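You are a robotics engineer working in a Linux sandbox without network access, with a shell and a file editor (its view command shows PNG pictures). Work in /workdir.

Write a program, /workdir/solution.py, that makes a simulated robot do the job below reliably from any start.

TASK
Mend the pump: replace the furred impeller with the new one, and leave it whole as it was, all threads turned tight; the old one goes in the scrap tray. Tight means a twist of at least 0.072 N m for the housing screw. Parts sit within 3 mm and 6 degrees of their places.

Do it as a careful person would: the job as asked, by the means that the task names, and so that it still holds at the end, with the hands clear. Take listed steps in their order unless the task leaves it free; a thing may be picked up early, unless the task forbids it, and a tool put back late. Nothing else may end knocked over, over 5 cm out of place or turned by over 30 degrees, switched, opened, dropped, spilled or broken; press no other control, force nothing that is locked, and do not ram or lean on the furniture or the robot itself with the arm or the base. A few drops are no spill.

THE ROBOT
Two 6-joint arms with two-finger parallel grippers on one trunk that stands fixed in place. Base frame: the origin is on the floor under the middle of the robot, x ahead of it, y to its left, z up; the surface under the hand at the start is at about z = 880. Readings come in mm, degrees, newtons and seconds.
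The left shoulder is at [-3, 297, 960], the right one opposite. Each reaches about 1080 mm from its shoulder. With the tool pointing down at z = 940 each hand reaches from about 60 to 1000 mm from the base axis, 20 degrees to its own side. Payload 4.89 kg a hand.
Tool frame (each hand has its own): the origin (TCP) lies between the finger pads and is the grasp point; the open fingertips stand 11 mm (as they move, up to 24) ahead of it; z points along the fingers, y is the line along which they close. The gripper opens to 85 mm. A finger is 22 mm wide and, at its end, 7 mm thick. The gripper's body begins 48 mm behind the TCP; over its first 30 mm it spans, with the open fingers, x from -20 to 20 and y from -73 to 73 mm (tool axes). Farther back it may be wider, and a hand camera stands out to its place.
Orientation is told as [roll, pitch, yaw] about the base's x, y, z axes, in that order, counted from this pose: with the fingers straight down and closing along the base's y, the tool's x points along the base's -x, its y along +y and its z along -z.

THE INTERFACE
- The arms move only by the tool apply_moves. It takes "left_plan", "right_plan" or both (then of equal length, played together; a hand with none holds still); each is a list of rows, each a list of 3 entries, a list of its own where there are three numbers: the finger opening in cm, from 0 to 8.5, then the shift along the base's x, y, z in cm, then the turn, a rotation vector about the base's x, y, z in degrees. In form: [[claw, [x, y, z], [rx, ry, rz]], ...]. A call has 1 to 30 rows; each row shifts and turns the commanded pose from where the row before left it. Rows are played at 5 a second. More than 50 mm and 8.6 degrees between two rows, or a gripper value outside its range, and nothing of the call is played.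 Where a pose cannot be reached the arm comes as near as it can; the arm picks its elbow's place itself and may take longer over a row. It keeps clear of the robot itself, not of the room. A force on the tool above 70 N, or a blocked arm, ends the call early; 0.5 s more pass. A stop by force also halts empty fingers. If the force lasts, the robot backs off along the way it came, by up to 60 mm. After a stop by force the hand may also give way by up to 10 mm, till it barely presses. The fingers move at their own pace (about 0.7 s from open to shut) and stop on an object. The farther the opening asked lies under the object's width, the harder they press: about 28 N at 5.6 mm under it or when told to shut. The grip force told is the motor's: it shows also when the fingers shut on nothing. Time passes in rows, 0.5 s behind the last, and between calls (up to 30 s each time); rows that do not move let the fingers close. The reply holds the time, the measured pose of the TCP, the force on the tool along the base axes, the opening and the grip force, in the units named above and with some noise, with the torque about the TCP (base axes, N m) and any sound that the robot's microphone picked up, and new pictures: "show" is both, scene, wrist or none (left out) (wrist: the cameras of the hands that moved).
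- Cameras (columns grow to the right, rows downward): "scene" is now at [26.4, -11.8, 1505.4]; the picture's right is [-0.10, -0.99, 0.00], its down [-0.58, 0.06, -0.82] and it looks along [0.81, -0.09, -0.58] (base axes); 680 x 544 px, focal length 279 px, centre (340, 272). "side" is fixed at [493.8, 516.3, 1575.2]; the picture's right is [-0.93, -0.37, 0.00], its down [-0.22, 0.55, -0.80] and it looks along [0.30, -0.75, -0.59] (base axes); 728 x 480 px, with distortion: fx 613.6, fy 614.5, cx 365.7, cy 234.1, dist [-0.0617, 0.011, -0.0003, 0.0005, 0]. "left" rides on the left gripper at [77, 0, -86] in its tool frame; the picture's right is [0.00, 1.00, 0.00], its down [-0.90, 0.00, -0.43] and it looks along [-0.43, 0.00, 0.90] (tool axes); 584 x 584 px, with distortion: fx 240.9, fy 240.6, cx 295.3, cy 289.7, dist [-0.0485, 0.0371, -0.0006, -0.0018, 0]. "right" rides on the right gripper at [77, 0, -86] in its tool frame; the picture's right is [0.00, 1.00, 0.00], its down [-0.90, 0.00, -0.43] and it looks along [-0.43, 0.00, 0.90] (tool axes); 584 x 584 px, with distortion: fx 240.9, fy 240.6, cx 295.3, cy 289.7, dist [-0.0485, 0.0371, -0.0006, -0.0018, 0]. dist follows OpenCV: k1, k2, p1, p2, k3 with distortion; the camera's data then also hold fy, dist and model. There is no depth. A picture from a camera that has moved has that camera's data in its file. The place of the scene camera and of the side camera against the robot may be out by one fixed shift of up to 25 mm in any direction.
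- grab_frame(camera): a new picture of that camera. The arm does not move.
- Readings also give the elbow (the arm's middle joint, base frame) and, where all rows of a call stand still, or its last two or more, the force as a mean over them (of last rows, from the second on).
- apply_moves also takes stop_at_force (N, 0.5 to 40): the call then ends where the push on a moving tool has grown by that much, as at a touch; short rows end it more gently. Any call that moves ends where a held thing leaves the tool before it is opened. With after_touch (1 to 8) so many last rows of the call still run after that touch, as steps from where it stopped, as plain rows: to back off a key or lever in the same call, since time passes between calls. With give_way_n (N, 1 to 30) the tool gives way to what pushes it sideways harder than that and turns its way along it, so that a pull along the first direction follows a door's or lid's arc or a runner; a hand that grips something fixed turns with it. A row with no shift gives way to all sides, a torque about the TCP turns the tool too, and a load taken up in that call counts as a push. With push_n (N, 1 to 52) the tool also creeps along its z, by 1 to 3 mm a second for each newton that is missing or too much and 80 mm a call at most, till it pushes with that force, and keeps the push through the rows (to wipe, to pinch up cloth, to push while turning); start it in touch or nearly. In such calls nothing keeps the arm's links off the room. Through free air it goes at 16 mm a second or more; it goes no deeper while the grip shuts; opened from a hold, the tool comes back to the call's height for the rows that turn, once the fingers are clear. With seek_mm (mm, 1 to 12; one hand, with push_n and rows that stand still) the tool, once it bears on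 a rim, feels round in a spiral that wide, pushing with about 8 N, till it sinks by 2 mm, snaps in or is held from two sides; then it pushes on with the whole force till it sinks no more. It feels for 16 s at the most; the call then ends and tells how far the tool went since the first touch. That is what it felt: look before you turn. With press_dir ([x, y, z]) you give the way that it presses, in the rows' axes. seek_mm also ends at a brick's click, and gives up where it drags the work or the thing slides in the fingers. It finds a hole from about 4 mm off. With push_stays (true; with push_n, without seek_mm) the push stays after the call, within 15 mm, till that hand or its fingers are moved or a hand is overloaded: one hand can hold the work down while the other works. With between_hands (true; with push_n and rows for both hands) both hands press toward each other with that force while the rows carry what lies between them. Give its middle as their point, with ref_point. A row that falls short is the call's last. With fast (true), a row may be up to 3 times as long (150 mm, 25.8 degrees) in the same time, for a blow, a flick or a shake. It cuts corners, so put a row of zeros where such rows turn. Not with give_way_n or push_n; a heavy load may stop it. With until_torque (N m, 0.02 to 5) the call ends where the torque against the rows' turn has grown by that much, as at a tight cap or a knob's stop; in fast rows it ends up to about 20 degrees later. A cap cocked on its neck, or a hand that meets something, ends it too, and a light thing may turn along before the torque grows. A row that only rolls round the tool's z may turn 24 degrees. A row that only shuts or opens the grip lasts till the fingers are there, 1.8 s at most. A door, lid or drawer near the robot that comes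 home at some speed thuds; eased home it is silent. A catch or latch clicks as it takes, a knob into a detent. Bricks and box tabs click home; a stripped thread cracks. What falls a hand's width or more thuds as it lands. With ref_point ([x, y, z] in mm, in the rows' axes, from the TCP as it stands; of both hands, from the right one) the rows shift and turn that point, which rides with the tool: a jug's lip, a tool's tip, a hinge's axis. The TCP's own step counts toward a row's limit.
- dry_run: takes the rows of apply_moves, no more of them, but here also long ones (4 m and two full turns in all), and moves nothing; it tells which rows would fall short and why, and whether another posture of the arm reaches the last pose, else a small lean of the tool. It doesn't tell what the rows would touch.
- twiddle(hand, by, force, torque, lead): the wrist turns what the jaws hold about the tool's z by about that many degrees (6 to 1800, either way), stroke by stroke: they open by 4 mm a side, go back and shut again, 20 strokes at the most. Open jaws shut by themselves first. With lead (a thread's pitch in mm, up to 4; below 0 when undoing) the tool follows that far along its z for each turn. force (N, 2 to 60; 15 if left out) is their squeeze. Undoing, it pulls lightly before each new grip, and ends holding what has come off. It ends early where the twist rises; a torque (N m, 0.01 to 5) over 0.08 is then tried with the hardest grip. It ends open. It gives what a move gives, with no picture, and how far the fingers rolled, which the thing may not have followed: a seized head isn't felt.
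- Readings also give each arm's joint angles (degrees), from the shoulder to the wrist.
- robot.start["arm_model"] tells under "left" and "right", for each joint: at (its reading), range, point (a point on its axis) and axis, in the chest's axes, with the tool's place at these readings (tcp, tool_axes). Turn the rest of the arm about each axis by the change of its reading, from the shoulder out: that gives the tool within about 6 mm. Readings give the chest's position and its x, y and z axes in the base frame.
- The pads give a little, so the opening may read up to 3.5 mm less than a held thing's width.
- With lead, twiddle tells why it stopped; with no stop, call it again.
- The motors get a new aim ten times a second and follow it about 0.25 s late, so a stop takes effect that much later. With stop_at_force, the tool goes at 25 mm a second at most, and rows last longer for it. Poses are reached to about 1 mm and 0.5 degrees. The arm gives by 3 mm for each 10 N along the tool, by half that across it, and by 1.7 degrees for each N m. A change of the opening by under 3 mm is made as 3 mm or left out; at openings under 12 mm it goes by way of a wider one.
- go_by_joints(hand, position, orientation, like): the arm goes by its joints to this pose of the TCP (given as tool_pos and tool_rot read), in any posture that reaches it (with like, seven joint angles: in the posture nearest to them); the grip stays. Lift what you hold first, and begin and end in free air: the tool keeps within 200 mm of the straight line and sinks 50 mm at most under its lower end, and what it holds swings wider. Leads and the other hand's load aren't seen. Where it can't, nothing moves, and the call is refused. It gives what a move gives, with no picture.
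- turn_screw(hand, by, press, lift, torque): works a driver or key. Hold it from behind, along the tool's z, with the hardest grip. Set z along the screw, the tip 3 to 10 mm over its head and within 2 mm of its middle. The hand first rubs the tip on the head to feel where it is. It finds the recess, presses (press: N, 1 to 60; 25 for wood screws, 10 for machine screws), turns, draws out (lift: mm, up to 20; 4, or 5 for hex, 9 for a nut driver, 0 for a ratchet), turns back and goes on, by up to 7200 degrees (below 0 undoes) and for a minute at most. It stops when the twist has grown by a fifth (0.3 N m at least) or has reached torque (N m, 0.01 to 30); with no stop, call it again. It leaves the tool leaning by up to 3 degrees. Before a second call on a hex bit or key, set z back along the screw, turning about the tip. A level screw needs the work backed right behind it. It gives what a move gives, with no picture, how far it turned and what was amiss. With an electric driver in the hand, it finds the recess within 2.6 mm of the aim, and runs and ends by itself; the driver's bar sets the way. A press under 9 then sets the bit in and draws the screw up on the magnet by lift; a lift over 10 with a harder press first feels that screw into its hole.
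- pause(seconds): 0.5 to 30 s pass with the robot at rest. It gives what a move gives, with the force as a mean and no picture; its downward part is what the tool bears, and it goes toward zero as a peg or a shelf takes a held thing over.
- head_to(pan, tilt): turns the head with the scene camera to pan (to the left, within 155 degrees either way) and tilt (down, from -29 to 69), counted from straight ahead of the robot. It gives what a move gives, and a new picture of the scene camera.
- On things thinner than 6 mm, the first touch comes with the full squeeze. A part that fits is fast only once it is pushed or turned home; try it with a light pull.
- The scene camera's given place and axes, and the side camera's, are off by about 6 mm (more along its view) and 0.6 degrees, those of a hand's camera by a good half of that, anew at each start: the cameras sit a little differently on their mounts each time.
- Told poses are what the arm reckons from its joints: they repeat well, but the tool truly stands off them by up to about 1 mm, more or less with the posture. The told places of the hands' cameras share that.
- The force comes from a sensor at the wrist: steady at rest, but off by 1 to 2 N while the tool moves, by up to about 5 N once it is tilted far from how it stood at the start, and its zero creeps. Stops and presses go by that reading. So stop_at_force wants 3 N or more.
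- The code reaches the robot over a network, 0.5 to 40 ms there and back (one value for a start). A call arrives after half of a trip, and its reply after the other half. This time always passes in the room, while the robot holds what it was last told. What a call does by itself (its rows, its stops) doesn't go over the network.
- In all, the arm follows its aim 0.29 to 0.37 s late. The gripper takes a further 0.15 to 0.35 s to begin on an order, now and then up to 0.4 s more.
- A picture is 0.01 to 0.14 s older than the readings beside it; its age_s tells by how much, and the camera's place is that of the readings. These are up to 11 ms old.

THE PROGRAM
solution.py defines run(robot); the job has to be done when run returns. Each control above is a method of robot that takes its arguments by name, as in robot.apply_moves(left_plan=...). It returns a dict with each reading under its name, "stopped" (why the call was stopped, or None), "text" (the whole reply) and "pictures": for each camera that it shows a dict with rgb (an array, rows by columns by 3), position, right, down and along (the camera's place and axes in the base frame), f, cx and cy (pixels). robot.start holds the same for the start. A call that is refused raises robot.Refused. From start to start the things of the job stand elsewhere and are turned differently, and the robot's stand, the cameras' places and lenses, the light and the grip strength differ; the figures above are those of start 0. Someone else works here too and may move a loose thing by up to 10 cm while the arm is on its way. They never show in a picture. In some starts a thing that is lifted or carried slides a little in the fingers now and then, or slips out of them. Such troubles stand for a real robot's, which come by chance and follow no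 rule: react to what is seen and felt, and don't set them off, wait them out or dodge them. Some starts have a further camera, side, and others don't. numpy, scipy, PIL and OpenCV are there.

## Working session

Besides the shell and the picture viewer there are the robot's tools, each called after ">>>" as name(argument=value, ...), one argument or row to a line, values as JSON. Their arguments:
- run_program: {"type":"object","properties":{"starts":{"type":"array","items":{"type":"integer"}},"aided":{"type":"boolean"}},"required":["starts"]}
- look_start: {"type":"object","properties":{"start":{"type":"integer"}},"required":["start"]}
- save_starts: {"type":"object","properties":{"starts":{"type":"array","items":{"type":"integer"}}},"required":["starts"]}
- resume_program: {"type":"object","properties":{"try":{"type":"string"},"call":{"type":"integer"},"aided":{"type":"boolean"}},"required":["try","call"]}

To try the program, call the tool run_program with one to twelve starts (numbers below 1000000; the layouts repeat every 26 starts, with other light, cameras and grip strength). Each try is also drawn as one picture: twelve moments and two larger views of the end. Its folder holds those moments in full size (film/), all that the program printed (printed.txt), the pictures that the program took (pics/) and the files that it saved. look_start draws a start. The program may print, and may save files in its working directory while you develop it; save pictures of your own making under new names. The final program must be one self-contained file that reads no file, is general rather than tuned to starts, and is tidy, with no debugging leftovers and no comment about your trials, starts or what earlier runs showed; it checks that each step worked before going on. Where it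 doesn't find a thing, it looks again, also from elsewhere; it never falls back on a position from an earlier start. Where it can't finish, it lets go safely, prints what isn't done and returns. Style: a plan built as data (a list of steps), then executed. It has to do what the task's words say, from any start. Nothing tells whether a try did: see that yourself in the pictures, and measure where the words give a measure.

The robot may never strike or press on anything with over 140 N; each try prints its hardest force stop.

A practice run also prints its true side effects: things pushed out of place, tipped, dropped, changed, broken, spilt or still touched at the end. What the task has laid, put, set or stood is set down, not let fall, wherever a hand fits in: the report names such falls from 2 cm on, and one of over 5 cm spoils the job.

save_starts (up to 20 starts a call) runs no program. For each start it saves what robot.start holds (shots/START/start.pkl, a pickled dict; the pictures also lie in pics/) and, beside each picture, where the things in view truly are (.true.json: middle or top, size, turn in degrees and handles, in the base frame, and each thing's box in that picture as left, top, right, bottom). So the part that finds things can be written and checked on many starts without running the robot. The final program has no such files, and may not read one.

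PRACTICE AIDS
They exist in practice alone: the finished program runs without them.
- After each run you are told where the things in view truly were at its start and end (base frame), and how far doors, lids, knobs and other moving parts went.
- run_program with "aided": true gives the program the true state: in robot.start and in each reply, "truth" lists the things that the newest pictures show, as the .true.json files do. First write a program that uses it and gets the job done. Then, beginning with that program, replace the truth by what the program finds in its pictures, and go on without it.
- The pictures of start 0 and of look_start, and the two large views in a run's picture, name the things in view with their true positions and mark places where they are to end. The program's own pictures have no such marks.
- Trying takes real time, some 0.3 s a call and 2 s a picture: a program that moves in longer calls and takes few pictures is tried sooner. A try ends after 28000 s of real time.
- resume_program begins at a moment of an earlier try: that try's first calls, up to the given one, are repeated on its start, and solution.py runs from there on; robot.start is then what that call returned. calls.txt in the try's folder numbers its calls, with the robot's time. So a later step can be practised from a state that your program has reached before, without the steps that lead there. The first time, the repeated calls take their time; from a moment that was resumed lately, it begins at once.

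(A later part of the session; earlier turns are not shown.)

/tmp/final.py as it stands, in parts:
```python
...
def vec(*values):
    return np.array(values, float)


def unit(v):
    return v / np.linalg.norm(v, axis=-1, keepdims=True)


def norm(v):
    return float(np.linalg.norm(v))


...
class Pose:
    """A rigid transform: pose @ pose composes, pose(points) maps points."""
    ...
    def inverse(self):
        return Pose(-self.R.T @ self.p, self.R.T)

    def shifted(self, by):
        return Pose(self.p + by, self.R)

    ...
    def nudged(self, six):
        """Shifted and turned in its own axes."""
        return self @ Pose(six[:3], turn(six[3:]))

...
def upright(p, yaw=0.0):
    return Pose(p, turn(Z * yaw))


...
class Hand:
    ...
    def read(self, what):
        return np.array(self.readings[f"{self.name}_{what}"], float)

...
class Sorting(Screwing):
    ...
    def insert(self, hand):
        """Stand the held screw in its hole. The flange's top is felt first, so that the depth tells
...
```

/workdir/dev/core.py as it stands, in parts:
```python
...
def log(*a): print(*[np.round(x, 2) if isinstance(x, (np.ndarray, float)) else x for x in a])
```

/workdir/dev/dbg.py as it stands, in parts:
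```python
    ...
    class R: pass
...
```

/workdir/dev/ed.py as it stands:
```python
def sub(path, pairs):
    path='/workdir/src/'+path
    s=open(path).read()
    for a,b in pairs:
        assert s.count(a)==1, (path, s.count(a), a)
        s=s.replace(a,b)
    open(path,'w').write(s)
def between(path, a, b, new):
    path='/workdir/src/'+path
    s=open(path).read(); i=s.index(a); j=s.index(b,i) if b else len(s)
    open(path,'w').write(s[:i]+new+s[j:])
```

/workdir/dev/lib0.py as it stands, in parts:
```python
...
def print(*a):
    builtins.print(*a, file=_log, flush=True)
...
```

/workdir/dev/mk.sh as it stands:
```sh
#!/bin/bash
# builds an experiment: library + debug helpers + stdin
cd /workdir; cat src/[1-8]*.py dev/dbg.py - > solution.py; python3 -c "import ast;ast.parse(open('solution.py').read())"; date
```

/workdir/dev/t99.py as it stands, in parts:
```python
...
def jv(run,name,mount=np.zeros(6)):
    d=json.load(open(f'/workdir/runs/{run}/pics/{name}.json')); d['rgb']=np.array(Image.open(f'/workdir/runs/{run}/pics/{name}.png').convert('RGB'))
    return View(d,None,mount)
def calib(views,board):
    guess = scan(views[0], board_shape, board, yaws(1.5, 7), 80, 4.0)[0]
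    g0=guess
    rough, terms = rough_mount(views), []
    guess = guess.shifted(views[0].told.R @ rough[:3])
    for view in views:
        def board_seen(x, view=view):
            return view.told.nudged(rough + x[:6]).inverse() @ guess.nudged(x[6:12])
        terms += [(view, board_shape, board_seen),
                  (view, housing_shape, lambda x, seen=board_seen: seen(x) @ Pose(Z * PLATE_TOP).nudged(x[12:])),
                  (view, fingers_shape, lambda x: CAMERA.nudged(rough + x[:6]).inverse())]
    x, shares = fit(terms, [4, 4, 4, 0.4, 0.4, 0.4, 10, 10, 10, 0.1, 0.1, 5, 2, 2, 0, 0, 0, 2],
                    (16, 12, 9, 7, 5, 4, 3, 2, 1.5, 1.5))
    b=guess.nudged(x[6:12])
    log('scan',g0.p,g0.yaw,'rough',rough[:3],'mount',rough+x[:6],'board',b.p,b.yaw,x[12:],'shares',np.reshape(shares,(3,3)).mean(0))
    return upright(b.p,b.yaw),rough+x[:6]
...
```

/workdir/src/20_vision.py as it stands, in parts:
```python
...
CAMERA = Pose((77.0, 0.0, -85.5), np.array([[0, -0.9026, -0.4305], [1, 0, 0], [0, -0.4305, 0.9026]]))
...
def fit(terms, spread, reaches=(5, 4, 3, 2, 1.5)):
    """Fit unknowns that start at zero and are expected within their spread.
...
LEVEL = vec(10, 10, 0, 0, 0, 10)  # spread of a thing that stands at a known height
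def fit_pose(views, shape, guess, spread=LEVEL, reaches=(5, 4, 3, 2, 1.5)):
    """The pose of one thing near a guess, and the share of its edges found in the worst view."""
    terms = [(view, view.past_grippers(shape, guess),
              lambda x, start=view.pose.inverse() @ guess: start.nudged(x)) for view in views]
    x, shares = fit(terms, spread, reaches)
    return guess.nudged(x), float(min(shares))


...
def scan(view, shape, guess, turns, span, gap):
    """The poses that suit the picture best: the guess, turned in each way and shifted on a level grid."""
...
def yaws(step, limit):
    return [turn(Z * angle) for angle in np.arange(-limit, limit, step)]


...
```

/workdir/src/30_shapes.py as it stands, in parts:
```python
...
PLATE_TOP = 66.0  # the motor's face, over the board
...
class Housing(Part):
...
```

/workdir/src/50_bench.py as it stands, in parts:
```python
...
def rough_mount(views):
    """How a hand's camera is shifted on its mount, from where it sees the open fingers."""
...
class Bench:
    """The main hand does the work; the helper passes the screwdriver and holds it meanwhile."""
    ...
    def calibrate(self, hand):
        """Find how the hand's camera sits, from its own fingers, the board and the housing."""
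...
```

```bash
cd /workdir && cat > dev/t100.py <<'EOF'
import sys; sys.path.insert(0,'/workdir/dev')
from t99 import *
import re
def joint(views,rough,guess):
    terms=[]
    for view in views:
        def board_seen(x, view=view):
            return view.told.nudged(rough + x[:6]).inverse() @ guess.nudged(x[6:12])
        terms += [(view, board_shape, board_seen),
                  (view, housing_shape, lambda x, seen=board_seen: seen(x) @ Pose(Z * PLATE_TOP).nudged(x[12:])),
                  (view, fingers_shape, lambda x: CAMERA.nudged(rough + x[:6]).inverse())]
    x, shares = fit(terms, [4, 4, 4, 0.4, 0.4, 0.4, 10, 10, 10, 0.1, 0.1, 5, 2, 2, 0, 0, 0, 2],
                    (16, 12, 9, 7, 5, 4, 3, 2, 1.5, 1.5))
    return guess.nudged(x[6:12]), np.reshape(shares,(3,3)).mean(0).min()
PS=[(795,-120),(795,30),(795,-70),(745,80),(845,-120),(795,-20)]
rng=np.random.default_rng(int(sys.argv[1]))
runs=[os.path.basename(r) for r in sorted(glob.glob('/workdir/runs/060_*')+glob.glob('/workdir/runs/056_*'))][int(sys.argv[1])::2]
for run in runs:
    names=[os.path.basename(f)[:-5] for f in sorted(glob.glob(f'/workdir/runs/{run}/pics/*.json')) if not f.split('/')[-1].startswith('000') and 'scene' not in f][:6]
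    for trio in (names[:3],names[3:]):
        views=[jv(run,n) for n in trio]
        v=views[0].told; aim=v.p+340*v.R@unit(vec(0,-.15,1))
        P=min(PS,key=lambda p:norm(vec(*p)-aim[:2]))
        rough=rough_mount(views); out=[]
        for k in range(2):
            board=upright((P[0]+rng.uniform(-20,20),P[1]+rng.uniform(-20,20),890),rng.uniform(-2,2))
            for w in views: w.pose=w.told
            g=scan(views[0], board_shape, board, yaws(1.5, 7), 80, 4.0)[0]
            g1=g.shifted(views[0].told.R @ rough[:3]); b,s=joint(views,rough,g1)
            for w in views: w.pose=w.told.nudged(rough)
            g2=scan(views[0], board_shape, board, yaws(1.5, 7), 80, 4.0)[0]
            g3=fit_pose(views, board_shape, g2, LEVEL, (12,9,7,5))[0]
            b2,s2=joint(views,rough,g3)
            out+=['|old',(g1.p-b2.p),round(s,2),'new',(g2.p-b2.p)[:2],(g3.p-b2.p)[:2],round(s2,2),round(norm(b.p-b2.p),1)]
        log(run,trio[0],*[np.round(o,1) if isinstance(o,np.ndarray) else o for o in out]); sys.stdout.flush()
EOF
(OMP_NUM_THREADS=1 timeout 560 python3 dev/t100.py 0 > /tmp/o0.txt 2>&1 & OMP_NUM_THREADS=1 timeout 560 python3 dev/t100.py 1 > /tmp/o1.txt 2>&1; wait); cat /tmp/o0.txt /tmp/o1.txt
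```

```text
056_start224 004_right |old [-2.6 -2.1  0.5] 0.8 new [-2.5 -3.2] [-0.5 -2.2] 0.8 0.0 |old [ 0.6 -4.4  0.5] 0.8 new [ 0.7 -5.4] [-0.5 -2.2] 0.8 0.0
056_start224 011_left |old [-0.1  3.1  2.8] 0.82 new [3.1 2.7] [1.6 3.3] 0.82 0.0 |old [1.  2.6 2.8] 0.82 new [4.2 2.1] [1.6 3.3] 0.82 0.0
056_start226 004_right |old [-0.7 -0.3 -3. ] 0.84 new [0.4 2.5] [-0.   0.1] 0.84 0.0 |old [ 0.  -3.1 -3. ] 0.84 new [ 1.2 -0.3] [-0.   0.1] 0.84 0.0
056_start226 011_left |old [ 4.  -0.9 -2.4] 0.84 new [2.1 0.2] [ 1.1 -0.5] 0.85 0.0 |old [ 1.   1.  -2.4] 0.85 new [ 3.1 -1.9] [ 1.1 -0.5] 0.85 0.0
056_start228 004_left |old [-0.4 -0.7  4.6] 0.81 new [ 1.5 -1.3] [0.5 0.8] 0.81 0.0 |old [-1.8 -0.6  4.6] 0.81 new [ 0.1 -1.3] [0.5 0.8] 0.81 0.0
056_start228 011_right |old [-0.4 -6.6 -3.8] 0.81 new [-0.4  0.5] [-0.4  0.1] 0.81 0.0 |old [ 0.9 -1.2 -3.8] 0.81 new [ 0.9 -2. ] [-0.4  0.1] 0.81 0.0
056_start230 004_right |old [-1.4 -0.9  3.7] 0.82 new [ 0.1 -0.6] [ 0.6 -0.5] 0.82 0.0 |old [ 1.4 -1.6  3.7] 0.82 new [ 2.9 -1.3] [ 0.6 -0.5] 0.82 0.0
056_start230 011_left |old [-2.7  3.6  3.2] 0.86 new [-1.2  1.9] [-0.6  1.5] 0.86 0.0 |old [-2.8  3.2  3.2] 0.86 new [-1.4  1.4] [-0.6  1.4] 0.86 0.0
056_start232 004_left |old [ 0.4  2.7 -0.7] 0.11 new [0.8 3.9] [-0.   4.8] 0.11 0.2 |old [ 2.6  8.4 -0.7] 0.13 new [-1.   1.6] [-0.   4.9] 0.12 4.6
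056_start232 011_right |old [ 1.4 -1.  -6.8] 0.79 new [-0.4  2.2] [-1.2  2.6] 0.79 0.0 |old [-0.1 -1.8 -6.8] 0.79 new [-2.   1.4] [-1.2  2.6] 0.79 0.0
056_start234 004_left |old [-2.5 11.4  4.8] 0.69 new [0.4 6.6] [-0.7 -2.3] 0.69 0.0 |old [-3.5 19.4  4.8] 0.14 new [-0.6 18.6] [-0.7 -2.3] 0.69 5.5
056_start234 011_right |old [ 2.1 -2.2  4.4] 0.77 new [ 0.8 -2.8] [ 0.5 -2.1] 0.77 0.0 |old [-1.6 -2.7  4.4] 0.77 new [ 1.  -3.3] [ 0.5 -2.1] 0.77 0.0
060_start236 004_left |old [-0.4  2.  -0.9] 0.74 new [-2.4 -0.7] [-0.   1.4] 0.73 0.0 |old [-1.   4.6 -0.9] 0.74 new [1.  1.9] [-0.1  1.4] 0.74 0.0
060_start236 011_right |old [-2.6  1.5  4.7] 0.81 new [-1.3  6.9] [0.3 0.7] 0.8 0.0 |old [-0.7  4.3  4.7] 0.81 new [0.6 5.7] [0.3 0.7] 0.8 0.0
060_start238 004_left |old [-1.3 30.5 13. ] 0.12 new [ 1.5 28.4] [-1.  20.7] 0.11 26.2 |old [-3.9  1.3  4.6] 0.73 new [-1.1  3.2] [-0.4 -0.4] 0.72 0.0
060_start238 011_right |old [-3.  -1.4  5.6] 0.83 new [-0.4 -1.9] [-0.1 -1.3] 0.83 0.0 |old [-1.5 -0.9  5.6] 0.83 new [ 1.1 -1.4] [-0.1 -1.3] 0.83 0.0
060_start240 004_left |old [-3.5  1.4  2.5] 0.78 new [-1.9  1.8] [-0.5 -0.9] 0.78 0.0 |old [-0.5 -2.3  2.5] 0.78 new [-3.   2.1] [-0.5 -0.9] 0.78 0.0
060_start240 011_right |old [  5.4  13.6 -11.5] 0.81 new [0.2 0.5] [-0.   0.7] 0.81 0.0 |old [  2.9  -1.6 -11.5] 0.81 new [1.7 1.2] [-0.   0.7] 0.81 0.0
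060_start242 004_left |old [-1.7  2.2  3.1] 0.82 new [-1.4  3.2] [-0.1  1.7] 0.82 0.0 |old [-2.2  1.7  3.1] 0.82 new [-1.9  2.6] [-0.1  1.7] 0.82 0.0
060_start242 011_right |old [ 2.5 -1.5  1.5] 0.86 new [ 1.4 -2.6] [ 1.4 -2.4] 0.86 0.0 |old [ 2.8 -0.4  1.5] 0.86 new [ 1.7 -1.4] [ 1.4 -2.4] 0.86 0.0
060_start244 004_right |old [ 2.5 -2.3 -5.3] 0.8 new [ 2.1 -4.3] [ 0.3 -3.2] 0.8 0.0 |old [ 3.2 -5.2 -5.3] 0.8 new [-1.2 -3.1] [ 0.3 -3.2] 0.8 0.0
060_start244 011_left |old [-4.2 -2.8  8.3] 0.82 new [-2.   0.3] [-0.4 -0.2] 0.82 0.0 |old [-4.2 -4.4  8.3] 0.82 new [-2.  -1.3] [-0.4 -0.2] 0.82 0.0
060_start246 004_left |old [ 2.5 -0.8 -0.7] 0.72 new [ 0.7 -1.1] [ 0. -0.] 0.72 0.0 |old [-1.4  1.5 -0.6] 0.72 new [0.8 1.2] [ 0. -0.] 0.72 0.0
060_start246 011_right |old [-2.2  3.4  3.1] 0.83 new [-0.9  5.8] [-1.2  1.6] 0.83 0.0 |old [-0.8  6.5  3.1] 0.83 new [0.5 4.9] [-1.2  1.6] 0.83 0.0
056_start225 004_left |old [-1.9 12.6  6.6] 0.11 new [ 1.2 10.6] [0.3 2. ] 0.11 5.2 |old [-0.3 13.5  5.8] 0.76 new [-1.2 15.5] [ 0.5 -2.1] 0.76 0.0
056_start225 011_right |old [-1.7 -4.  10.1] 0.84 new [0.8 2. ] [-0.  -0.2] 0.85 0.0 |old [ -1.7 -10.2  10.1] 0.85 new [ 0.8 -0.2] [-0.  -0.2] 0.85 0.0
056_start227 004_left |old [-2.3 -0.8  0.3] 0.86 new [-1.5  1.2] [-1.1 -0.8] 0.86 0.0 |old [-1.3  1.   0.3] 0.86 new [-0.6 -1. ] [-1.1 -0.8] 0.86 0.0
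056_start227 010_right |old [ 2.4 -2.3 -7.2] 0.85 new [ 0.1 -1.4] [ 0.2 -1.6] 0.84 0.0 |old [ 5.4 -1.4 -7.2] 0.85 new [-0.8 -0.5] [ 0.2 -1.6] 0.84 0.0
056_start229 004_left |old [-0.4 -2.5 -0.4] 0.82 new [-0.4 -1.8] [-0. -0.] 0.83 0.0 |old [ 0.2 -1.1 -0.4] 0.83 new [ 0.2 -0.4] [-0.  0.] 0.83 0.0
056_start229 011_right |old [0.6 1.8 6.3] 0.85 new [ 2.2 -3.3] [ 0.5 -1.9] 0.85 0.0 |old [-0.9 -2.3  6.3] 0.85 new [ 0.6 -3.5] [ 0.5 -1.9] 0.85 0.0
056_start231 004_left |old [-5.4 -3.4 11.3] 0.81 new [-2.9 -1.3] [-1.2  0.3] 0.81 0.0 |old [-4.5 -2.9 11.3] 0.81 new [-2.  -0.8] [-1.2  0.3] 0.81 0.0
056_start231 011_right |old [ 0.  -2.7 -5.4] 0.85 new [-3.7  2.5] [-1.   0.5] 0.85 0.0 |old [ 0.7 -0.6 -5.4] 0.85 new [-3.   0.6] [-1.   0.5] 0.85 0.0
056_start233 004_right |old [-2.2 -0.4  3.8] 0.83 new [-1.6  0.4] [-0.4 -1.6] 0.83 0.0 |old [-0.7 -1.5  3.8] 0.83 new [-0.  -0.8] [-0.4 -1.6] 0.83 0.0
056_start233 011_left |old [ 2.9 -7.5 -8. ] 0.83 new [ 0.7 -0.8] [0.4 0.7] 0.83 0.0 |old [ 1.7 -7.7 -8. ] 0.83 new [-0.5 -1. ] [0.4 0.7] 0.83 0.0
056_start235 004_right |old [-1.2  0.5  2.9] 0.79 new [-1.1 -2.5] [-0.6 -0.7] 0.79 0.0 |old [-3.4 -2.4  3. ] 0.79 new [ 0.7 -1.4] [-0.6 -0.7] 0.79 0.0
056_start235 011_left |old [1.9 0.6 4. ] 0.82 new [ 1.4 -0.2] [0.9 0.3] 0.82 0.0 |old [-0.2  1.   4. ] 0.82 new [3.3 0.2] [0.9 0.3] 0.82 0.0
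060_start237 004_right |old [-3.1 -1.2  0.2] 0.82 new [-2.8  0.4] [-0.8  0.7] 0.82 0.0 |old [-1.9  0.8  0.2] 0.82 new [-1.6  2.5] [-0.8  0.7] 0.82 0.0
060_start237 011_left |old [-1.6 -1.3  1.9] 0.82 new [ 1.8 -3.6] [ 0.3 -1. ] 0.82 0.0 |old [-0.9 -2.   1.9] 0.82 new [-1.5 -0.3] [ 0.3 -1. ] 0.82 0.0
060_start239 004_right |old [ 0.7  2.1 -0.4] 0.8 new [-2.4  0.2] [-1.   2.3] 0.79 0.0 |old [-2.   2.6 -0.4] 0.79 new [-1.1  0.7] [-1.   2.3] 0.79 0.0
060_start239 011_left |old [-1.9 -0.  -0.1] 0.83 new [1.1 2. ] [-0.5 -0.4] 0.83 0.0 |old [-1.3  3.3 -0.1] 0.83 new [-2.4  1.4] [-0.5 -0.4] 0.83 0.0
060_start241 004_right |old [ 3.5 -3.3 -5.2] 0.85 new [-0.2 -2.6] [ 0.3 -1.6] 0.85 0.0 |old [ 0.3 -2.4 -5.2] 0.85 new [ 0.6 -1.7] [ 0.3 -1.6] 0.85 0.0
060_start241 011_left |old [ 4.4  2.7 -5.3] 0.81 new [ 2.9 -0.8] [1.1 0.5] 0.81 0.0 |old [ 3.4  3.2 -5.3] 0.81 new [ 1.8 -0.3] [1.1 0.5] 0.81 0.0
060_start243 004_left |old [-0.6  1.4  1.8] 0.79 new [-0.5 -0.6] [0.6 1.3] 0.79 0.0 |old [2.5 2.  1.8] 0.79 new [2.5 4. ] [0.6 1.3] 0.79 0.0
060_start243 011_right |old [-2.5 -3.5  4.3] 0.8 new [-0.8 -5.8] [-0.3 -2.8] 0.8 0.0 |old [-1.6 -2.   4.2] 0.8 new [ 0.1 -4.4] [-0.3 -2.8] 0.8 0.0
060_start245 004_left |old [ 5.1 37.8  3.7] 0.13 new [ 2.2 25.1] [ 0.2 21.1] 0.09 46.1 |old [ 5.7 26.7 -6.5] 0.09 new [ 2.8 18.1] [ 1.5 -3.3] 0.75 12.2
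060_start245 011_right |old [1.4 0.8 2.3] 0.87 new [-1.1  3.9] [1.4 3.2] 0.87 0.0 |old [1.5 5.2 2.3] 0.87 new [3.1 4.3] [1.4 3.2] 0.87 0.0
060_start247 004_left |old [-1.6 -1.2  5.8] 0.85 new [-0.7 -2.3] [-0.1  1.8] 0.85 0.0 |old [-2.1 -0.3  5.8] 0.85 new [-1.2 -1.4] [-0.1  1.8] 0.85 0.0
060_start247 011_right |old [-0.1 -2.4 -2.2] 0.85 new [ 0.2 -0.2] [-0.1 -2.5] 0.85 0.0 |old [-0.2 -5.9 -2.2] 0.85 new [0.2 0.3] [-0.1 -2.5] 0.85 0.0
```

```bash
cd /workdir && cat > dev/t101.py <<'EOF'
import sys; sys.path.insert(0,'/workdir/dev')
from t99 import *
src=open('/workdir/dev/t100.py').read(); exec(src[src.index('def joint'):src.index('rng=')])
rng=np.random.default_rng(int(sys.argv[1]))
runs=[os.path.basename(r) for r in sorted(glob.glob('/workdir/runs/060_*')+glob.glob('/workdir/runs/056_*')+glob.glob('/workdir/runs/047_*')+glob.glob('/workdir/runs/052_*'))][int(sys.argv[1])::2]
for run in runs:
    names=[os.path.basename(f)[:-5] for f in sorted(glob.glob(f'/workdir/runs/{run}/pics/*.json')) if not f.split('/')[-1].startswith('000') and 'scene' not in f][:6]
    for trio in (names[:3],names[3:]):
        views=[jv(run,n) for n in trio]
        v=views[0].told; aim=v.p+340*v.R@unit(vec(0,-.15,1))
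        P=min(PS,key=lambda p:norm(vec(*p)-aim[:2])); P=vec(*P,890)
        rough=rough_mount(views); out=[]
        for k in range(3):
            board=upright((P[0]+rng.uniform(-20,20),P[1]+rng.uniform(-20,20),890),rng.uniform(-2,2))
            for w in views: w.pose=w.told
            g=scan(views[0], board_shape, board, yaws(1.5, 7), 80, 4.0)[0]
            for w in views: w.pose=w.told.nudged(rough)
            cands=[c for w in views for c in scan(w, housing_shape, g.shifted(Z*PLATE_TOP), [np.eye(3)], 60, 3.0)[:1]]
            fits=[fit_pose(views,housing_shape,c,LEVEL,(8,6,4,3,2)) for c in cands]
            h=max(fits,key=lambda f:f[1])[0]
            g3=upright(h.p-Z*PLATE_TOP,g.yaw)
            b2,s2=joint(views,rough,g3)
            out+=['|',(g.p-P)[:2],[round(norm((c.p-P)[:2])) for c in cands],(g3.p-P)[:2],(b2.p-P),round(s2,2)]
        log(run,trio[0],*[np.round(o,0) if isinstance(o,np.ndarray) else o for o in out]); sys.stdout.flush()
EOF
(OMP_NUM_THREADS=1 timeout 560 python3 dev/t101.py 0 > /tmp/o0.txt 2>&1 & OMP_NUM_THREADS=1 timeout 560 python3 dev/t101.py 1 > /tmp/o1.txt 2>&1; wait); cat /tmp/o0.txt /tmp/o1.txt | tr -s ' ' | sed 's/\. / /g;s/\.\]/]/g;s/_start/:/'
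```

```text
047:212 004_left | [ 49 -89] [114, 114, 113] [ 51 -102] [ 50 -101 -0] 0.75 | [ 53 -67] [113, 113, 112] [ 51 -102] [ 50 -101 -0] 0.75 | [ 52 -67] [115, 115, 111] [ 51 -102] [ 50 -101 -0] 0.75
047:212 010_right | [49 -7] [49, 49, 49] [49 -2] [49 -1 -1] 0.82 | [46 -7] [49, 49, 49] [49 -2] [49 -1 -1] 0.82 | [47 -5] [47, 50, 50] [49 -2] [49 -1 -1] 0.83
047:214 004_left | [ 4 -51] [51, 51, 48] [ -1 -50] [ -1 -50 -1] 0.79 | [ 5 -53] [50, 50, 50] [ -1 -50] [ -1 -50 -1] 0.79 | [ 5 -53] [53, 50, 50] [ -1 -50] [ -1 -50 -1] 0.79
047:214 010_right | [3 3] [0, 0, 0] [ 0 -0] [-0 0 -0] 0.83 | [ 4 -0] [1, 1, 1] [ 0 -0] [-0 0 -0] 0.83 | [5 1] [2, 2, 2] [ 0 -0] [-0 0 -0] 0.83
047:216 004_left | [ -1 -56] [53, 53, 53] [ -1 -52] [ -1 -52 -1] 0.8 | [ 2 -53] [53, 53, 53] [ -1 -52] [ -1 -52 -1] 0.8 | [ -0 -54] [52, 51, 51] [ -1 -52] [ -1 -52 -1] 0.8
047:216 010_right | [-4 -7] [2, 2, 2] [-0 -1] [ 0 -1 -0] 0.85 | [-5 -3] [1, 1, 1] [-0 -1] [ 0 -1 -0] 0.85 | [-6 -5] [2, 2, 2] [-0 -1] [ 0 -1 -0] 0.85
047:218 004_right | [-3 46] [52, 52, 49] [-1 50] [-0 51 -0] 0.76 | [-0 49] [52, 49, 49] [-1 50] [-0 51 -0] 0.77 | [-4 48] [51, 51, 51] [-1 50] [-0 51 -0] 0.76
047:218 011_left | [ 47 -52] [70, 72, 72] [ 51 -51] [ 50 -51 -1] 0.82 | [ 48 -50] [72, 74, 72] [ 51 -51] [ 50 -51 -1] 0.82 | [ 48 -51] [72, 72, 72] [ 51 -51] [ 50 -51 -1] 0.82
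047:220 004_left | [ 2 -54] [51, 51, 48] [ -1 -50] [ -1 -50 -1] 0.72 | [ 5 -55] [52, 49, 49] [ -1 -50] [ -1 -50 -1] 0.72 | [ 2 -54] [51, 51, 51] [ -1 -50] [ -1 -50 -1] 0.72
047:220 011_right | [-4 -3] [1, 1, 1] [-1 -0] [-0 -1 -0] 0.84 | [-3 -3] [1, 1, 1] [-1 -0] [-0 -1 -0] 0.84 | [-3 -3] [0, 0, 0] [-1 -0] [-0 -1 -0] 0.84
047:222 004_right | [ 1 43] [49, 52, 49] [ 1 50] [-0 50 -1] 0.84 | [-1 43] [49, 52, 49] [ 1 50] [-0 50 -1] 0.84 | [ 2 43] [49, 52, 49] [ 1 50] [-0 50 -1] 0.84
047:222 011_left | [ 53 -45] [71, 71, 71] [ 50 -51] [ 50 -51 -1] 0.85 | [ 52 -47] [70, 72, 70] [ 50 -51] [ 50 -51 -1] 0.85 | [ 50 -46] [70, 72, 72] [ 50 -51] [ 50 -51 -1] 0.85
052:338 004_left | [ 14 -43] [52, 52, 52] [ 1 -51] [ 1 -51 -1] 0.69 | [ 13 -43] [49, 52, 52] [ 1 -51] [ 1 -51 -1] 0.69 | [ 10 -39] [52, 52, 52] [ 1 -51] [ 1 -51 -1] 0.69
052:338 011_right | [-1 -6] [2, 1, 1] [-0 -1] [-0 -1 -1] 0.76 | [ 2 -3] [3, 2, 1] [-0 -1] [-0 -1 -1] 0.76 | [ 2 -6] [1, 1, 3] [-0 -1] [-0 -1 -1] 0.76
052:340 004_left | [ -0 -47] [53, 53, 50] [ -0 -51] [ -0 -51 1] 0.74 | [ -0 -49] [52, 52, 52] [ -0 -51] [ -0 -51 1] 0.74 | [ 0 -50] [53, 53, 50] [ -0 -51] [ -0 -51 1] 0.74
052:340 010_right | [ 5 -3] [2, 2, 2] [ 1 -1] [ 1 -1 -0] 0.79 | [ 2 -5] [2, 1, 3] [ 1 -1] [ 1 -1 -0] 0.79 | [ 4 -6] [1, 1, 1] [ 1 -1] [ 1 -1 -0] 0.79
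052:342 004_left | [ 48 -64] [108, 109, 112] [ 50 -98] [ 51 -98 -2] 0.69 | [ 49 -83] [110, 110, 111] [ 50 -98] [ 51 -98 -2] 0.68 | [ 48 -85] [109, 110, 113] [ 50 -98] [ 51 -98 -2] 0.69
052:342 011_right | [50 3] [50, 50, 50] [50 -1] [49 0 -1] 0.82 | [50 1] [50, 50, 50] [50 -1] [49 0 -1] 0.82 | [46 -1] [49, 49, 49] [50 -1] [49 0 -1] 0.82
052:349 004_left | [ 48 -53] [113, 113, 116] [ 50 -102] [ 51 -101 -1] 0.74 | [ 48 -89] [112, 112, 113] [ 50 -102] [ 51 -101 -1] 0.74 | [ 51 -80] [112, 112, 116] [ 50 -102] [ 51 -101 -1] 0.74
052:349 011_right | [52 1] [49, 49, 52] [50 -1] [50 -1 -1] 0.87 | [51 0] [48, 48, 51] [50 -1] [50 -1 -1] 0.87 | [50 1] [50, 50, 50] [50 -1] [50 -1 -1] 0.87
052:353 004_left | [ -2 -50] [50, 50, 50] [ -1 -49] [ -1 -49 -1] 0.84 | [ -1 -51] [51, 51, 48] [ -1 -49] [ -1 -49 -1] 0.84 | [ -0 -52] [49, 52, 49] [ -1 -49] [ -1 -49 -1] 0.84
052:353 010_right | [-5 -0] [1, 1, 1] [-0 -0] [-0 -1 -1] 0.86 | [-3 -0] [0, 0, 0] [-0 -0] [-0 -1 -1] 0.86 | [-5 0] [1, 1, 1] [-0 -0] [-0 -1 -1] 0.86
052:359 004_left | [-1 4] [4, 1, 3] [-2 -0] [-1 -1 -1] 0.84 | [-0 3] [4, 1, 4] [-2 -0] [-1 -1 -1] 0.84 | [-1 4] [4, 2, 2] [-2 -0] [-1 -1 -1] 0.84
052:359 010_right | [-1 -0] [1, 1, 4] [-0 -1] [-0 -2 -1] 0.85 | [-1 -0] [1, 1, 2] [-0 -1] [-0 -2 -1] 0.85 | [ 1 -0] [1, 1, 1] [-0 -1] [-0 -2 -1] 0.85
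056:224 004_right | [-1 51] [48, 51, 48] [ 0 49] [-0 50 -1] 0.8 | [-1 49] [49, 49, 49] [ 0 49] [-0 50 -1] 0.8 | [-1 47] [50, 50, 50] [ 0 49] [-0 50 -1] 0.8
056:224 011_left | [ 49 -52] [72, 74, 72] [ 50 -52] [ 49 -53 -1] 0.82 | [ 51 -51] [74, 74, 70] [ 50 -52] [ 49 -53 -1] 0.82 | [ 50 -52] [72, 74, 70] [ 50 -52] [ 49 -53 -1] 0.82
056:226 004_right | [ 4 47] [50, 50, 50] [ 2 50] [ 2 51 0] 0.83 | [ 4 48] [51, 51, 51] [ 2 50] [ 2 51 0] 0.84 | [ 3 47] [50, 50, 50] [ 2 50] [ 2 51 0] 0.84
056:226 011_left | [ 51 -55] [73, 73, 71] [ 51 -51] [ 50 -51 -1] 0.85 | [ 50 -55] [75, 73, 70] [ 51 -51] [ 50 -51 -1] 0.85 | [ 53 -53] [75, 73, 71] [ 51 -51] [ 50 -51 -1] 0.85
056:228 004_left | [ -0 -53] [53, 53, 50] [ -1 -51] [ -1 -51 -0] 0.81 | [ 1 -53] [53, 53, 50] [ -1 -51] [ -1 -51 -0] 0.81 | [ 0 -52] [52, 52, 49] [ -1 -51] [ -1 -51 -0] 0.81
056:228 011_right | [-3 -4] [1, 1, 1] [ 0 -1] [-0 -1 -0] 0.81 | [-2 -3] [2, 2, 2] [ 0 -1] [-0 -1 -0] 0.81 | [-3 -4] [1, 1, 1] [ 0 -1] [-0 -1 -0] 0.81
056:230 004_right | [2 6] [1, 1, 1] [-0 1] [-1 0 1] 0.82 | [0 5] [2, 2, 1] [-0 1] [-1 0 1] 0.82 | [2 5] [3, 2, 2] [-0 1] [-1 0 1] 0.82
056:230 011_left | [-5 4] [1, 2, 2] [ 1 -0] [ 1 -0 0] 0.86 | [-3 3] [3, 3, 0] [ 1 -0] [ 1 -0 0] 0.86 | [-4 4] [2, 3, 2] [ 1 -0] [ 1 -0 0] 0.86
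056:232 004_left | [ 51 -96] [112, 112, 112] [ 50 -99] [ 50 -99 -0] 0.75 | [ 51 -81] [111, 111, 111] [ 50 -99] [ 50 -99 -0] 0.75 | [ 53 -65] [110, 112, 110] [ 50 -99] [ 50 -99 -0] 0.75
056:232 011_right | [49 -5] [49, 49, 52] [49 0] [50 -0 -1] 0.79 | [48 -5] [48, 48, 51] [49 0] [50 -0 -1] 0.79 | [48 -5] [48, 48, 51] [49 0] [50 -0 -1] 0.79
056:234 004_left | [ 1 -67] [100, 97, 100] [ -0 -99] [ -0 -99 -2] 0.69 | [ 2 -93] [99, 99, 99] [ -0 -99] [ -0 -99 -2] 0.69 | [ 2 -82] [100, 97, 97] [ -0 -99] [ -0 -99 -2] 0.69
056:234 011_right | [ 5 -3] [1, 1, 1] [-0 -0] [-1 0 -1] 0.77 | [ 8 -1] [2, 2, 2] [-0 -0] [-1 1 -1] 0.77 | [ 7 -0] [1, 2, 2] [-0 -0] [-1 0 -1] 0.77
060:236 004_left | [ 4 -47] [47, 50, 50] [ 0 -48] [ 0 -49 -0] 0.73 | [ 3 -45] [48, 48, 48] [ 0 -48] [ 0 -49 -0] 0.73 | [ 2 -48] [48, 48, 48] [ 0 -48] [ 0 -49 -0] 0.74
060:236 011_right | [1 3] [3, 2, 1] [-0 0] [-1 -1 -1] 0.8 | [-0 2] [2, 1, 1] [-0 0] [-1 -1 -1] 0.81 | [-2 4] [2, 2, 2] [-0 0] [-1 -1 -1] 0.8
060:238 004_left | [ 49 -74] [110, 111, 110] [ 49 -99] [ 50 -99 -1] 0.73 | [ 47 -90] [111, 111, 111] [ 49 -99] [ 50 -99 -1] 0.73 | [ 48 -44] [111, 111, 109] [ 49 -99] [ 50 -99 -1] 0.72
060:238 011_right | [50 -0] [50, 50, 50] [50 -0] [49 1 -1] 0.83 | [49 1] [49, 49, 49] [50 -0] [49 1 -1] 0.83 | [52 2] [49, 49, 49] [50 -0] [49 1 -1] 0.83
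060:240 004_left | [ 1 -53] [53, 50, 53] [ -1 -51] [ -0 -51 -1] 0.78 | [ 2 -53] [53, 50, 53] [ -1 -51] [ -0 -51 -1] 0.78 | [ -1 -56] [50, 50, 50] [ -1 -51] [ -0 -51 -1] 0.78
060:240 011_right | [-4 -6] [1, 1, 3] [-0 1] [-0 0 -1] 0.81 | [-3 10] [1, 1, 1] [-0 1] [-0 0 -1] 0.81 | [-3 -9] [0, 0, 3] [-0 1] [-0 0 -1] 0.81
060:242 004_left | [ -7 -47] [50, 50, 50] [ -1 -50] [ -1 -50 -1] 0.82 | [ -4 -46] [49, 49, 49] [ -1 -50] [ -1 -50 -1] 0.82 | [ -6 -47] [50, 50, 50] [ -1 -50] [ -1 -50 -1] 0.82
060:242 011_right | [ 3 -3] [3, 3, 3] [ 2 -2] [ 1 -1 1] 0.86 | [ 1 -2] [2, 2, 2] [ 2 -2] [ 1 -1 1] 0.86 | [ 1 -3] [4, 1, 3] [ 2 -2] [ 1 -1 1] 0.86
060:244 004_right | [ 2 43] [49, 50, 49] [ 0 49] [-0 49 -1] 0.8 | [ 4 44] [47, 50, 50] [ 0 49] [-0 49 -1] 0.8 | [ 4 44] [47, 50, 50] [ 0 49] [-0 49 -1] 0.8
060:244 011_left | [ 48 -57] [70, 72, 72] [ 49 -50] [ 49 -51 -1] 0.82 | [ 47 -57] [71, 71, 71] [ 49 -50] [ 49 -51 -1] 0.82 | [ 49 -53] [72, 72, 70] [ 49 -50] [ 49 -51 -1] 0.82
060:246 004_left | [ -1 -47] [50, 50, 50] [ -0 -49] [ -0 -48 -1] 0.72 | [ -0 -47] [50, 50, 50] [ -0 -49] [ -0 -48 -1] 0.72 | [ -3 -43] [49, 49, 49] [ -0 -49] [ -0 -48 -1] 0.72
060:246 011_right | [-1 7] [2, 2, 4] [-1 1] [-1 1 -1] 0.83 | [-1 6] [4, 1, 4] [-1 1] [-1 1 -1] 0.83 | [1 9] [3, 2, 3] [-1 1] [-1 1 -1] 0.83
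047:213 004_right | [-4 46] [52, 52, 49] [-1 50] [-0 50 -0] 0.8 | [-6 48] [51, 51, 48] [-1 50] [-0 50 -0] 0.8 | [-3 48] [51, 51, 48] [-1 50] [-0 50 -0] 0.8
047:213 011_left | [ 49 -54] [73, 73, 71] [ 50 -51] [ 49 -51 -1] 0.83 | [ 53 -52] [73, 73, 73] [ 50 -51] [ 49 -51 -1] 0.83 | [ 50 -55] [70, 72, 72] [ 50 -51] [ 49 -51 -1] 0.83
047:215 004_right | [ 4 -2] [2, 2, 2] [ 1 -0] [ 1 1 -1] 0.83 | [ 3 -1] [1, 3, 1] [ 1 -0] [ 1 1 -1] 0.82 | [ 2 -3] [2, 2, 1] [ 1 -0] [ 1 1 -1] 0.83
047:215 011_left | [-1 -2] [3, 2, 3] [1 1] [ 1 2 -0] 0.85 | [-3 -3] [3, 1, 4] [1 1] [ 1 2 -0] 0.85 | [-1 -3] [2, 1, 3] [1 1] [ 1 2 -0] 0.85
047:217 004_left | [ 2 -43] [49, 52, 49] [ 2 -49] [ 1 -49 -0] 0.77 | [ 2 -42] [48, 51, 48] [ 2 -49] [ 1 -49 -0] 0.78 | [ 4 -46] [49, 52, 49] [ 2 -49] [ 1 -49 -0] 0.77
047:217 010_right | [0 4] [1, 1, 2] [ 0 -0] [-0 0 -0] 0.79 | [2 1] [2, 1, 2] [ 0 -0] [-0 0 -0] 0.79 | [-1 4] [1, 1, 1] [ 0 -0] [-0 0 -0] 0.79
047:219 004_left | [ 56 -97] [111, 111, 111] [ 49 -98] [ 49 -98 -1] 0.79 | [ 54 -49] [108, 108, 108] [ 49 -98] [ 49 -98 -1] 0.79 | [ 55 -96] [110, 110, 110] [ 49 -98] [ 49 -98 -1] 0.79
047:219 011_right | [49 5] [49, 49, 52] [50 1] [50 1 -1] 0.86 | [49 6] [49, 49, 52] [50 1] [50 1 -1] 0.85 | [51 6] [48, 51, 51] [50 1] [50 1 -1] 0.85
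047:221 004_left | [ -4 -59] [53, 53, 53] [ -3 -53] [ -1 -51 -2] 0.82 | [ -7 -57] [54, 51, 54] [ -3 -53] [ -1 -51 -2] 0.82 | [ -7 -57] [54, 51, 54] [ -3 -53] [ -1 -51 -2] 0.82
047:221 011_right | [-2 -1] [2, 2, 2] [ 1 -2] [ 1 -1 -1] 0.84 | [-3 -1] [4, 2, 2] [ 1 -2] [ 1 -1 -1] 0.84 | [-1 -1] [2, 2, 2] [ 1 -2] [ 1 -1 -1] 0.84
047:223 004_left | [ -0 -45] [48, 51, 48] [ -1 -48] [ -1 -49 -1] 0.86 | [ 0 -46] [49, 52, 49] [ -1 -48] [ -1 -49 -1] 0.86 | [ 0 -47] [50, 50, 47] [ -1 -48] [ -1 -49 -1] 0.86
047:223 010_right | [ 1 -2] [2, 2, 2] [ 0 -0] [ 0 -0 -1] 0.85 | [-1 -3] [1, 2, 2] [ 0 -0] [ 0 -0 -1] 0.85 | [ 2 -2] [2, 2, 2] [ 0 -0] [ 0 -0 -1] 0.85
052:339 004_right | [-0 50] [50, 53, 50] [-0 51] [-0 51 -1] 0.78 | [-1 50] [50, 50, 50] [-0 51] [-0 51 -1] 0.78 | [-0 49] [52, 52, 49] [-0 51] [-0 51 -1] 0.78
052:339 011_left | [ 53 -45] [67, 69, 69] [ 50 -48] [ 50 -49 -2] 0.82 | [ 55 -46] [68, 70, 70] [ 50 -48] [ 50 -49 -2] 0.82 | [ 55 -46] [69, 71, 71] [ 50 -48] [ 50 -49 -2] 0.82
052:341 004_right | [ 0 -4] [4, 2, 1] [0 1] [-0 0 -1] 0.82 | [ 1 -3] [4, 3, 1] [0 1] [-0 0 -1] 0.82 | [-1 -1] [3, 3, 2] [0 1] [-0 0 -1] 0.82
052:341 011_left | [ 2 -0] [4, 3, 2] [ 1 -1] [ 1 -1 -1] 0.83 | [ 4 -4] [1, 4, 1] [ 1 -1] [ 1 -1 -1] 0.83 | [ 4 -3] [4, 4, 1] [ 1 -1] [ 1 -1 -1] 0.83
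052:347 004_left | [0 7] [2, 2, 3] [-1 -1] [-1 -2 -0] 0.78 | [-1 5] [2, 2, 2] [-1 -1] [-1 -2 -0] 0.78 | [-1 8] [2, 2, 2] [-1 -1] [-1 -2 -0] 0.78
052:347 011_right | [ 6 -3] [3, 0, 0] [ 1 -0] [ 0 -0 -1] 0.8 | [ 4 -4] [1, 2, 1] [ 1 -0] [ 0 -0 -1] 0.8 | [ 6 -4] [3, 2, 1] [ 1 -0] [ 0 -0 -1] 0.8
052:352 004_right | [-3 48] [48, 51, 48] [ 0 49] [-0 50 -1] 0.83 | [ 0 48] [48, 51, 48] [ 0 49] [-0 50 -1] 0.83 | [ 0 48] [51, 51, 48] [ 0 49] [-0 50 -1] 0.83
052:352 011_left | [ 46 -42] [67, 69, 69] [ 50 -48] [ 50 -49 -2] 0.84 | [ 43 -44] [68, 70, 70] [ 50 -48] [ 50 -49 -2] 0.84 | [ 44 -45] [67, 69, 69] [ 50 -48] [ 50 -49 -2] 0.84
052:355 004_left | [ -2 -54] [54, 51, 51] [ -2 -52] [ -1 -51 -1] 0.73 | [ -4 -51] [54, 51, 51] [ -2 -52] [ -1 -51 -1] 0.73 | [ -0 -54] [54, 51, 54] [ -2 -52] [ -1 -51 -1] 0.73
052:355 011_right | [ 0 -4] [1, 1, 1] [ 0 -1] [-0 -1 -1] 0.83 | [-1 -6] [2, 2, 2] [ 0 -1] [-0 -1 -1] 0.83 | [-2 -5] [2, 1, 2] [ 0 -1] [-0 -1 -1] 0.83
052:360 004_right | [ 1 -7] [2, 2, 2] [ 1 -1] [ 0 -1 -0] 0.84 | [ 4 -4] [2, 1, 4] [ 1 -1] [ 0 -1 -0] 0.84 | [ 2 -3] [2, 1, 4] [ 1 -1] [ 0 -1 -0] 0.84
052:360 011_left | [-0 -5] [1, 3, 2] [ 1 -0] [ 1 -0 -1] 0.86 | [-1 -1] [2, 2, 2] [ 1 -0] [ 1 -0 -1] 0.86 | [-1 -3] [2, 2, 2] [ 1 -0] [ 1 -0 -1] 0.86
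056:225 004_left | [ -3 -93] [102, 99, 99] [ -1 -100] [ -1 -99 -0] 0.76 | [ -5 -94] [100, 100, 100] [ -1 -100] [ -1 -99 -0] 0.76 | [ -2 -80] [101, 101, 101] [ -1 -100] [ -1 -99 -0] 0.76
056:225 011_right | [ 1 -9] [1, 1, 3] [ 0 -1] [ 0 -2 -1] 0.84 | [ 2 -9] [2, 2, 2] [ 0 -1] [ 0 -2 -1] 0.84 | [1 2] [2, 2, 2] [ 0 -1] [ 0 -2 -1] 0.85
056:227 004_left | [ -2 -48] [51, 51, 51] [ -2 -50] [ -1 -50 -1] 0.86 | [ -2 -46] [49, 49, 49] [ -2 -50] [ -1 -50 -1] 0.86 | [ -3 -46] [52, 52, 49] [ -2 -50] [ -1 -50 -1] 0.86
056:227 010_right | [-0 -6] [0, 0, 0] [ 0 -0] [ 0 -0 -1] 0.85 | [-0 -4] [1, 1, 1] [ 0 -0] [ 0 -0 -1] 0.84 | [ 2 -4] [1, 1, 1] [ 0 -0] [ 0 -0 -1] 0.84
056:229 004_left | [ -3 -49] [52, 52, 49] [ -1 -49] [ -1 -49 -1] 0.83 | [ -5 -51] [51, 51, 48] [ -1 -49] [ -1 -49 -1] 0.83 | [ -3 -51] [51, 51, 48] [ -1 -49] [ -1 -49 -1] 0.83
056:229 011_right | [-1 -3] [1, 1, 1] [-1 -0] [-2 -0 -0] 0.85 | [-3 -2] [1, 1, 2] [-1 -0] [-2 -0 -0] 0.85 | [-1 -2] [2, 2, 2] [-1 -0] [-2 -0 -0] 0.85
056:231 004_left | [ -7 -57] [48, 51, 48] [ -0 -49] [ 0 -50 -1] 0.81 | [ -5 -55] [49, 49, 49] [ -0 -49] [ 0 -49 -1] 0.81 | [ -7 -55] [49, 49, 49] [ -0 -49] [ 0 -50 -1] 0.81
056:231 011_right | [-3 -5] [1, 1, 1] [-1 -0] [-1 -0 -1] 0.85 | [-3 -3] [3, 0, 0] [-1 -0] [-1 -0 -1] 0.85 | [-4 -5] [2, 2, 2] [-1 -0] [-1 -0 -1] 0.85
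056:233 004_right | [-1 -4] [2, 2, 2] [-0 -0] [-0 0 -2] 0.83 | [-3 -5] [1, 1, 1] [-0 -0] [-0 0 -2] 0.83 | [-2 -2] [1, 1, 1] [-0 -0] [-0 0 -2] 0.83
056:233 011_left | [-6 -5] [1, 2, 1] [-1 0] [-1 0 -0] 0.83 | [-5 -6] [1, 1, 2] [-1 0] [-1 0 -0] 0.83 | [-4 -7] [1, 2, 2] [-1 0] [-1 0 -0] 0.83
056:235 004_right | [-5 50] [50, 50, 50] [-0 50] [ 0 51 -1] 0.79 | [-6 51] [51, 51, 51] [-0 50] [ 0 51 -1] 0.79 | [-7 50] [50, 50, 50] [-0 50] [ 0 51 -1] 0.79
056:235 011_left | [ 54 -46] [71, 73, 71] [ 52 -50] [ 51 -50 -0] 0.81 | [ 55 -46] [71, 73, 71] [ 52 -50] [ 51 -50 -0] 0.82 | [ 54 -45] [74, 74, 72] [ 52 -50] [ 51 -50 -0] 0.81
060:237 004_right | [-1 -2] [2, 2, 2] [-2 1] [-1 0 -1] 0.82 | [-2 -1] [3, 3, 3] [-2 1] [-1 0 -1] 0.82 | [-1 -1] [2, 2, 2] [-2 1] [-1 0 -1] 0.82
060:237 011_left | [-1 -1] [1, 4, 1] [-1 -1] [-1 -1 -0] 0.82 | [-2 1] [2, 2, 2] [-1 -1] [-1 -1 -0] 0.82 | [-3 -1] [1, 4, 1] [-1 -1] [-1 -1 -0] 0.82
060:239 004_right | [-0 54] [51, 51, 51] [-1 51] [-0 50 -1] 0.79 | [ 1 55] [49, 49, 49] [-1 51] [-0 50 -1] 0.8 | [ 1 51] [51, 51, 51] [-1 51] [-0 50 -1] 0.79
060:239 011_left | [ 53 -51] [71, 71, 71] [ 51 -51] [ 51 -51 -0] 0.83 | [ 51 -53] [73, 73, 73] [ 51 -51] [ 51 -51 -0] 0.83 | [ 53 -52] [72, 72, 72] [ 51 -51] [ 51 -51 -0] 0.83
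060:241 004_right | [ 1 -6] [1, 1, 1] [ 1 -0] [ 0 -0 -0] 0.85 | [ 5 -7] [2, 2, 2] [ 1 -0] [ 0 -0 -0] 0.85 | [ 2 -6] [2, 1, 1] [ 1 -0] [ 0 -0 -0] 0.85
060:241 011_left | [ 1 -5] [2, 5, 2] [ 1 -2] [-0 -2 -1] 0.81 | [ 0 -6] [3, 3, 0] [ 1 -2] [-0 -2 -1] 0.81 | [ 1 -3] [1, 3, 1] [ 1 -2] [-0 -2 -1] 0.81
060:243 004_left | [-0 1] [2, 2, 2] [ 1 -1] [ 0 -2 -1] 0.79 | [2 0] [3, 3, 2] [ 1 -1] [ 0 -2 -1] 0.79 | [-0 3] [3, 3, 0] [ 1 -1] [ 0 -2 -1] 0.79
060:243 011_right | [ 5 -2] [3, 3, 3] [ 1 -2] [ 1 -1 -1] 0.8 | [ 7 -2] [3, 1, 3] [ 1 -2] [ 1 -1 -1] 0.8 | [ 7 -4] [2, 2, 2] [ 1 -2] [ 1 -1 -1] 0.8
060:245 004_left | [ 57 -73] [116, 112, 112] [ 52 -102] [ 52 -100 -1] 0.75 | [ 55 -58] [116, 116, 113] [ 52 -102] [ 52 -100 -1] 0.75 | [ 54 -89] [117, 113, 113] [ 52 -102] [ 52 -100 -1] 0.75
060:245 011_right | [53 1] [50, 50, 50] [50 0] [50 0 -1] 0.87 | [52 2] [49, 49, 52] [50 0] [50 0 -1] 0.87 | [51 1] [51, 51, 51] [50 0] [50 0 -1] 0.87
060:247 004_left | [ -0 -52] [52, 52, 52] [ -1 -51] [ -0 -51 -2] 0.85 | [ -3 -53] [53, 50, 50] [ -1 -51] [ -0 -51 -2] 0.85 | [ -1 -54] [51, 51, 51] [ -1 -51] [ -0 -51 -2] 0.85
060:247 011_right | [ 0 -4] [1, 1, 1] [-0 -0] [-1 0 -1] 0.85 | [-2 -4] [2, 2, 2] [-0 -0] [-1 0 -1] 0.85 | [ 2 -5] [1, 1, 2] [-0 -0] [-1 0 -1] 0.85
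```

```bash
cd /workdir && python3 - <<'EOF'
import sys; sys.path.insert(0,'dev')
from ed import sub
sub('50_bench.py',[('''        guess = guess.shifted(views[0].told.R @ rough[:3])
''','''        views[1].pose = views[1].told.nudged(rough)
        housing = scan(views[1], housing_shape, guess.shifted(Z * PLATE_TOP), [np.eye(3)], 60, 3.0)[0]
        guess = housing.shifted(-Z * PLATE_TOP)
''')])
EOF
cat > dev/t102.py <<'EOF'
import sys; sys.path.insert(0,'/workdir/dev')
from t99 import *
rng=np.random.default_rng(int(sys.argv[1]))
runs=[os.path.basename(r) for r in sorted(glob.glob('/workdir/runs/060_*')+glob.glob('/workdir/runs/056_*'))][int(sys.argv[1])::2]
class H: name='x'; side=1
res=[]
def log(*a): pass
import core; core.log=log; core.__dict__['log']=log
for run in runs:
    names=[os.path.basename(f)[:-5] for f in sorted(glob.glob(f'/workdir/runs/{run}/pics/*.json')) if not f.split('/')[-1].startswith('000') and 'scene' not in f][:6]
    for trio in (names[:3],names[3:]):
        out=[]
        for k in range(3):
            views=[jv(run,n) for n in trio]; v=views[0].told; aim=v.p+340*v.R@unit(vec(0,-.15,1))
            b=Bench.__new__(Bench); b.left=b.right=H(); b.park=lambda h:0; it=iter(views); b.look_at=lambda *a: next(it); b.housing=Housing()
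            v=views[1].told; aim=v.p+260*v.R@unit(vec(0,-.15,1))
            b.board=upright((aim[0]+rng.uniform(-35,35),aim[1]+rng.uniform(-35,35),890),rng.uniform(-2,2))
            try: b.calibrate(b.left); out.append(b.board.p)
            except Trouble: print('FAIL',run,trio[0])
        res.append(np.ptp(out,axis=0).max() if out else 99)
print(len(res),np.round(res,1))
EOF
(OMP_NUM_THREADS=1 timeout 560 python3 dev/t102.py 0 > /tmp/o0.txt 2>&1 & OMP_NUM_THREADS=1 timeout 560 python3 dev/t102.py 1 > /tmp/o1.txt 2>&1; wait); cat /tmp/o0.txt /tmp/o1.txt | tail -20; dev/mk.sh < /dev/null
```

```text
FAIL 056_start232 004_left
FAIL 060_start238 004_left
24 [0. 0. 0. 0. 0. 0. 0. 0. 0. 0. 0. 0. 0. 0. 0. 0. 0. 0. 0. 0. 0. 0. 0. 0.]
24 [0. 0. 0. 0. 0. 0. 0. 0. 0. 0. 0. 0. 0. 0. 0. 0. 0. 0. 0. 0. 0. 0. 0. 0.]
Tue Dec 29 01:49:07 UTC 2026
```

```bash
cd /workdir && sed -i 's/\[np.eye(3)\], 60, 3.0)\[0\]/[np.eye(3)], 120, 3.0)[0]/' src/50_bench.py && (OMP_NUM_THREADS=1 timeout 560 python3 dev/t102.py 0 > /tmp/o0.txt 2>&1 & OMP_NUM_THREADS=1 timeout 560 python3 dev/t102.py 1 > /tmp/o1.txt 2>&1; wait); cat /tmp/o0.txt /tmp/o1.txt | tail -20; dev/mk.sh < /dev/null
```

```text
FAIL 056_start232 004_left
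24 [0. 0. 0. 0. 0. 0. 0. 0. 0. 0. 0. 0. 0. 0. 0. 0. 0. 0. 0. 0. 0. 0. 0. 0.]
24 [0. 0. 0. 0. 0. 0. 0. 0. 0. 0. 0. 0. 0. 0. 0. 0. 0. 0. 0. 0. 0. 0. 0. 0.]
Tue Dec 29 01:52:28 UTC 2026
```

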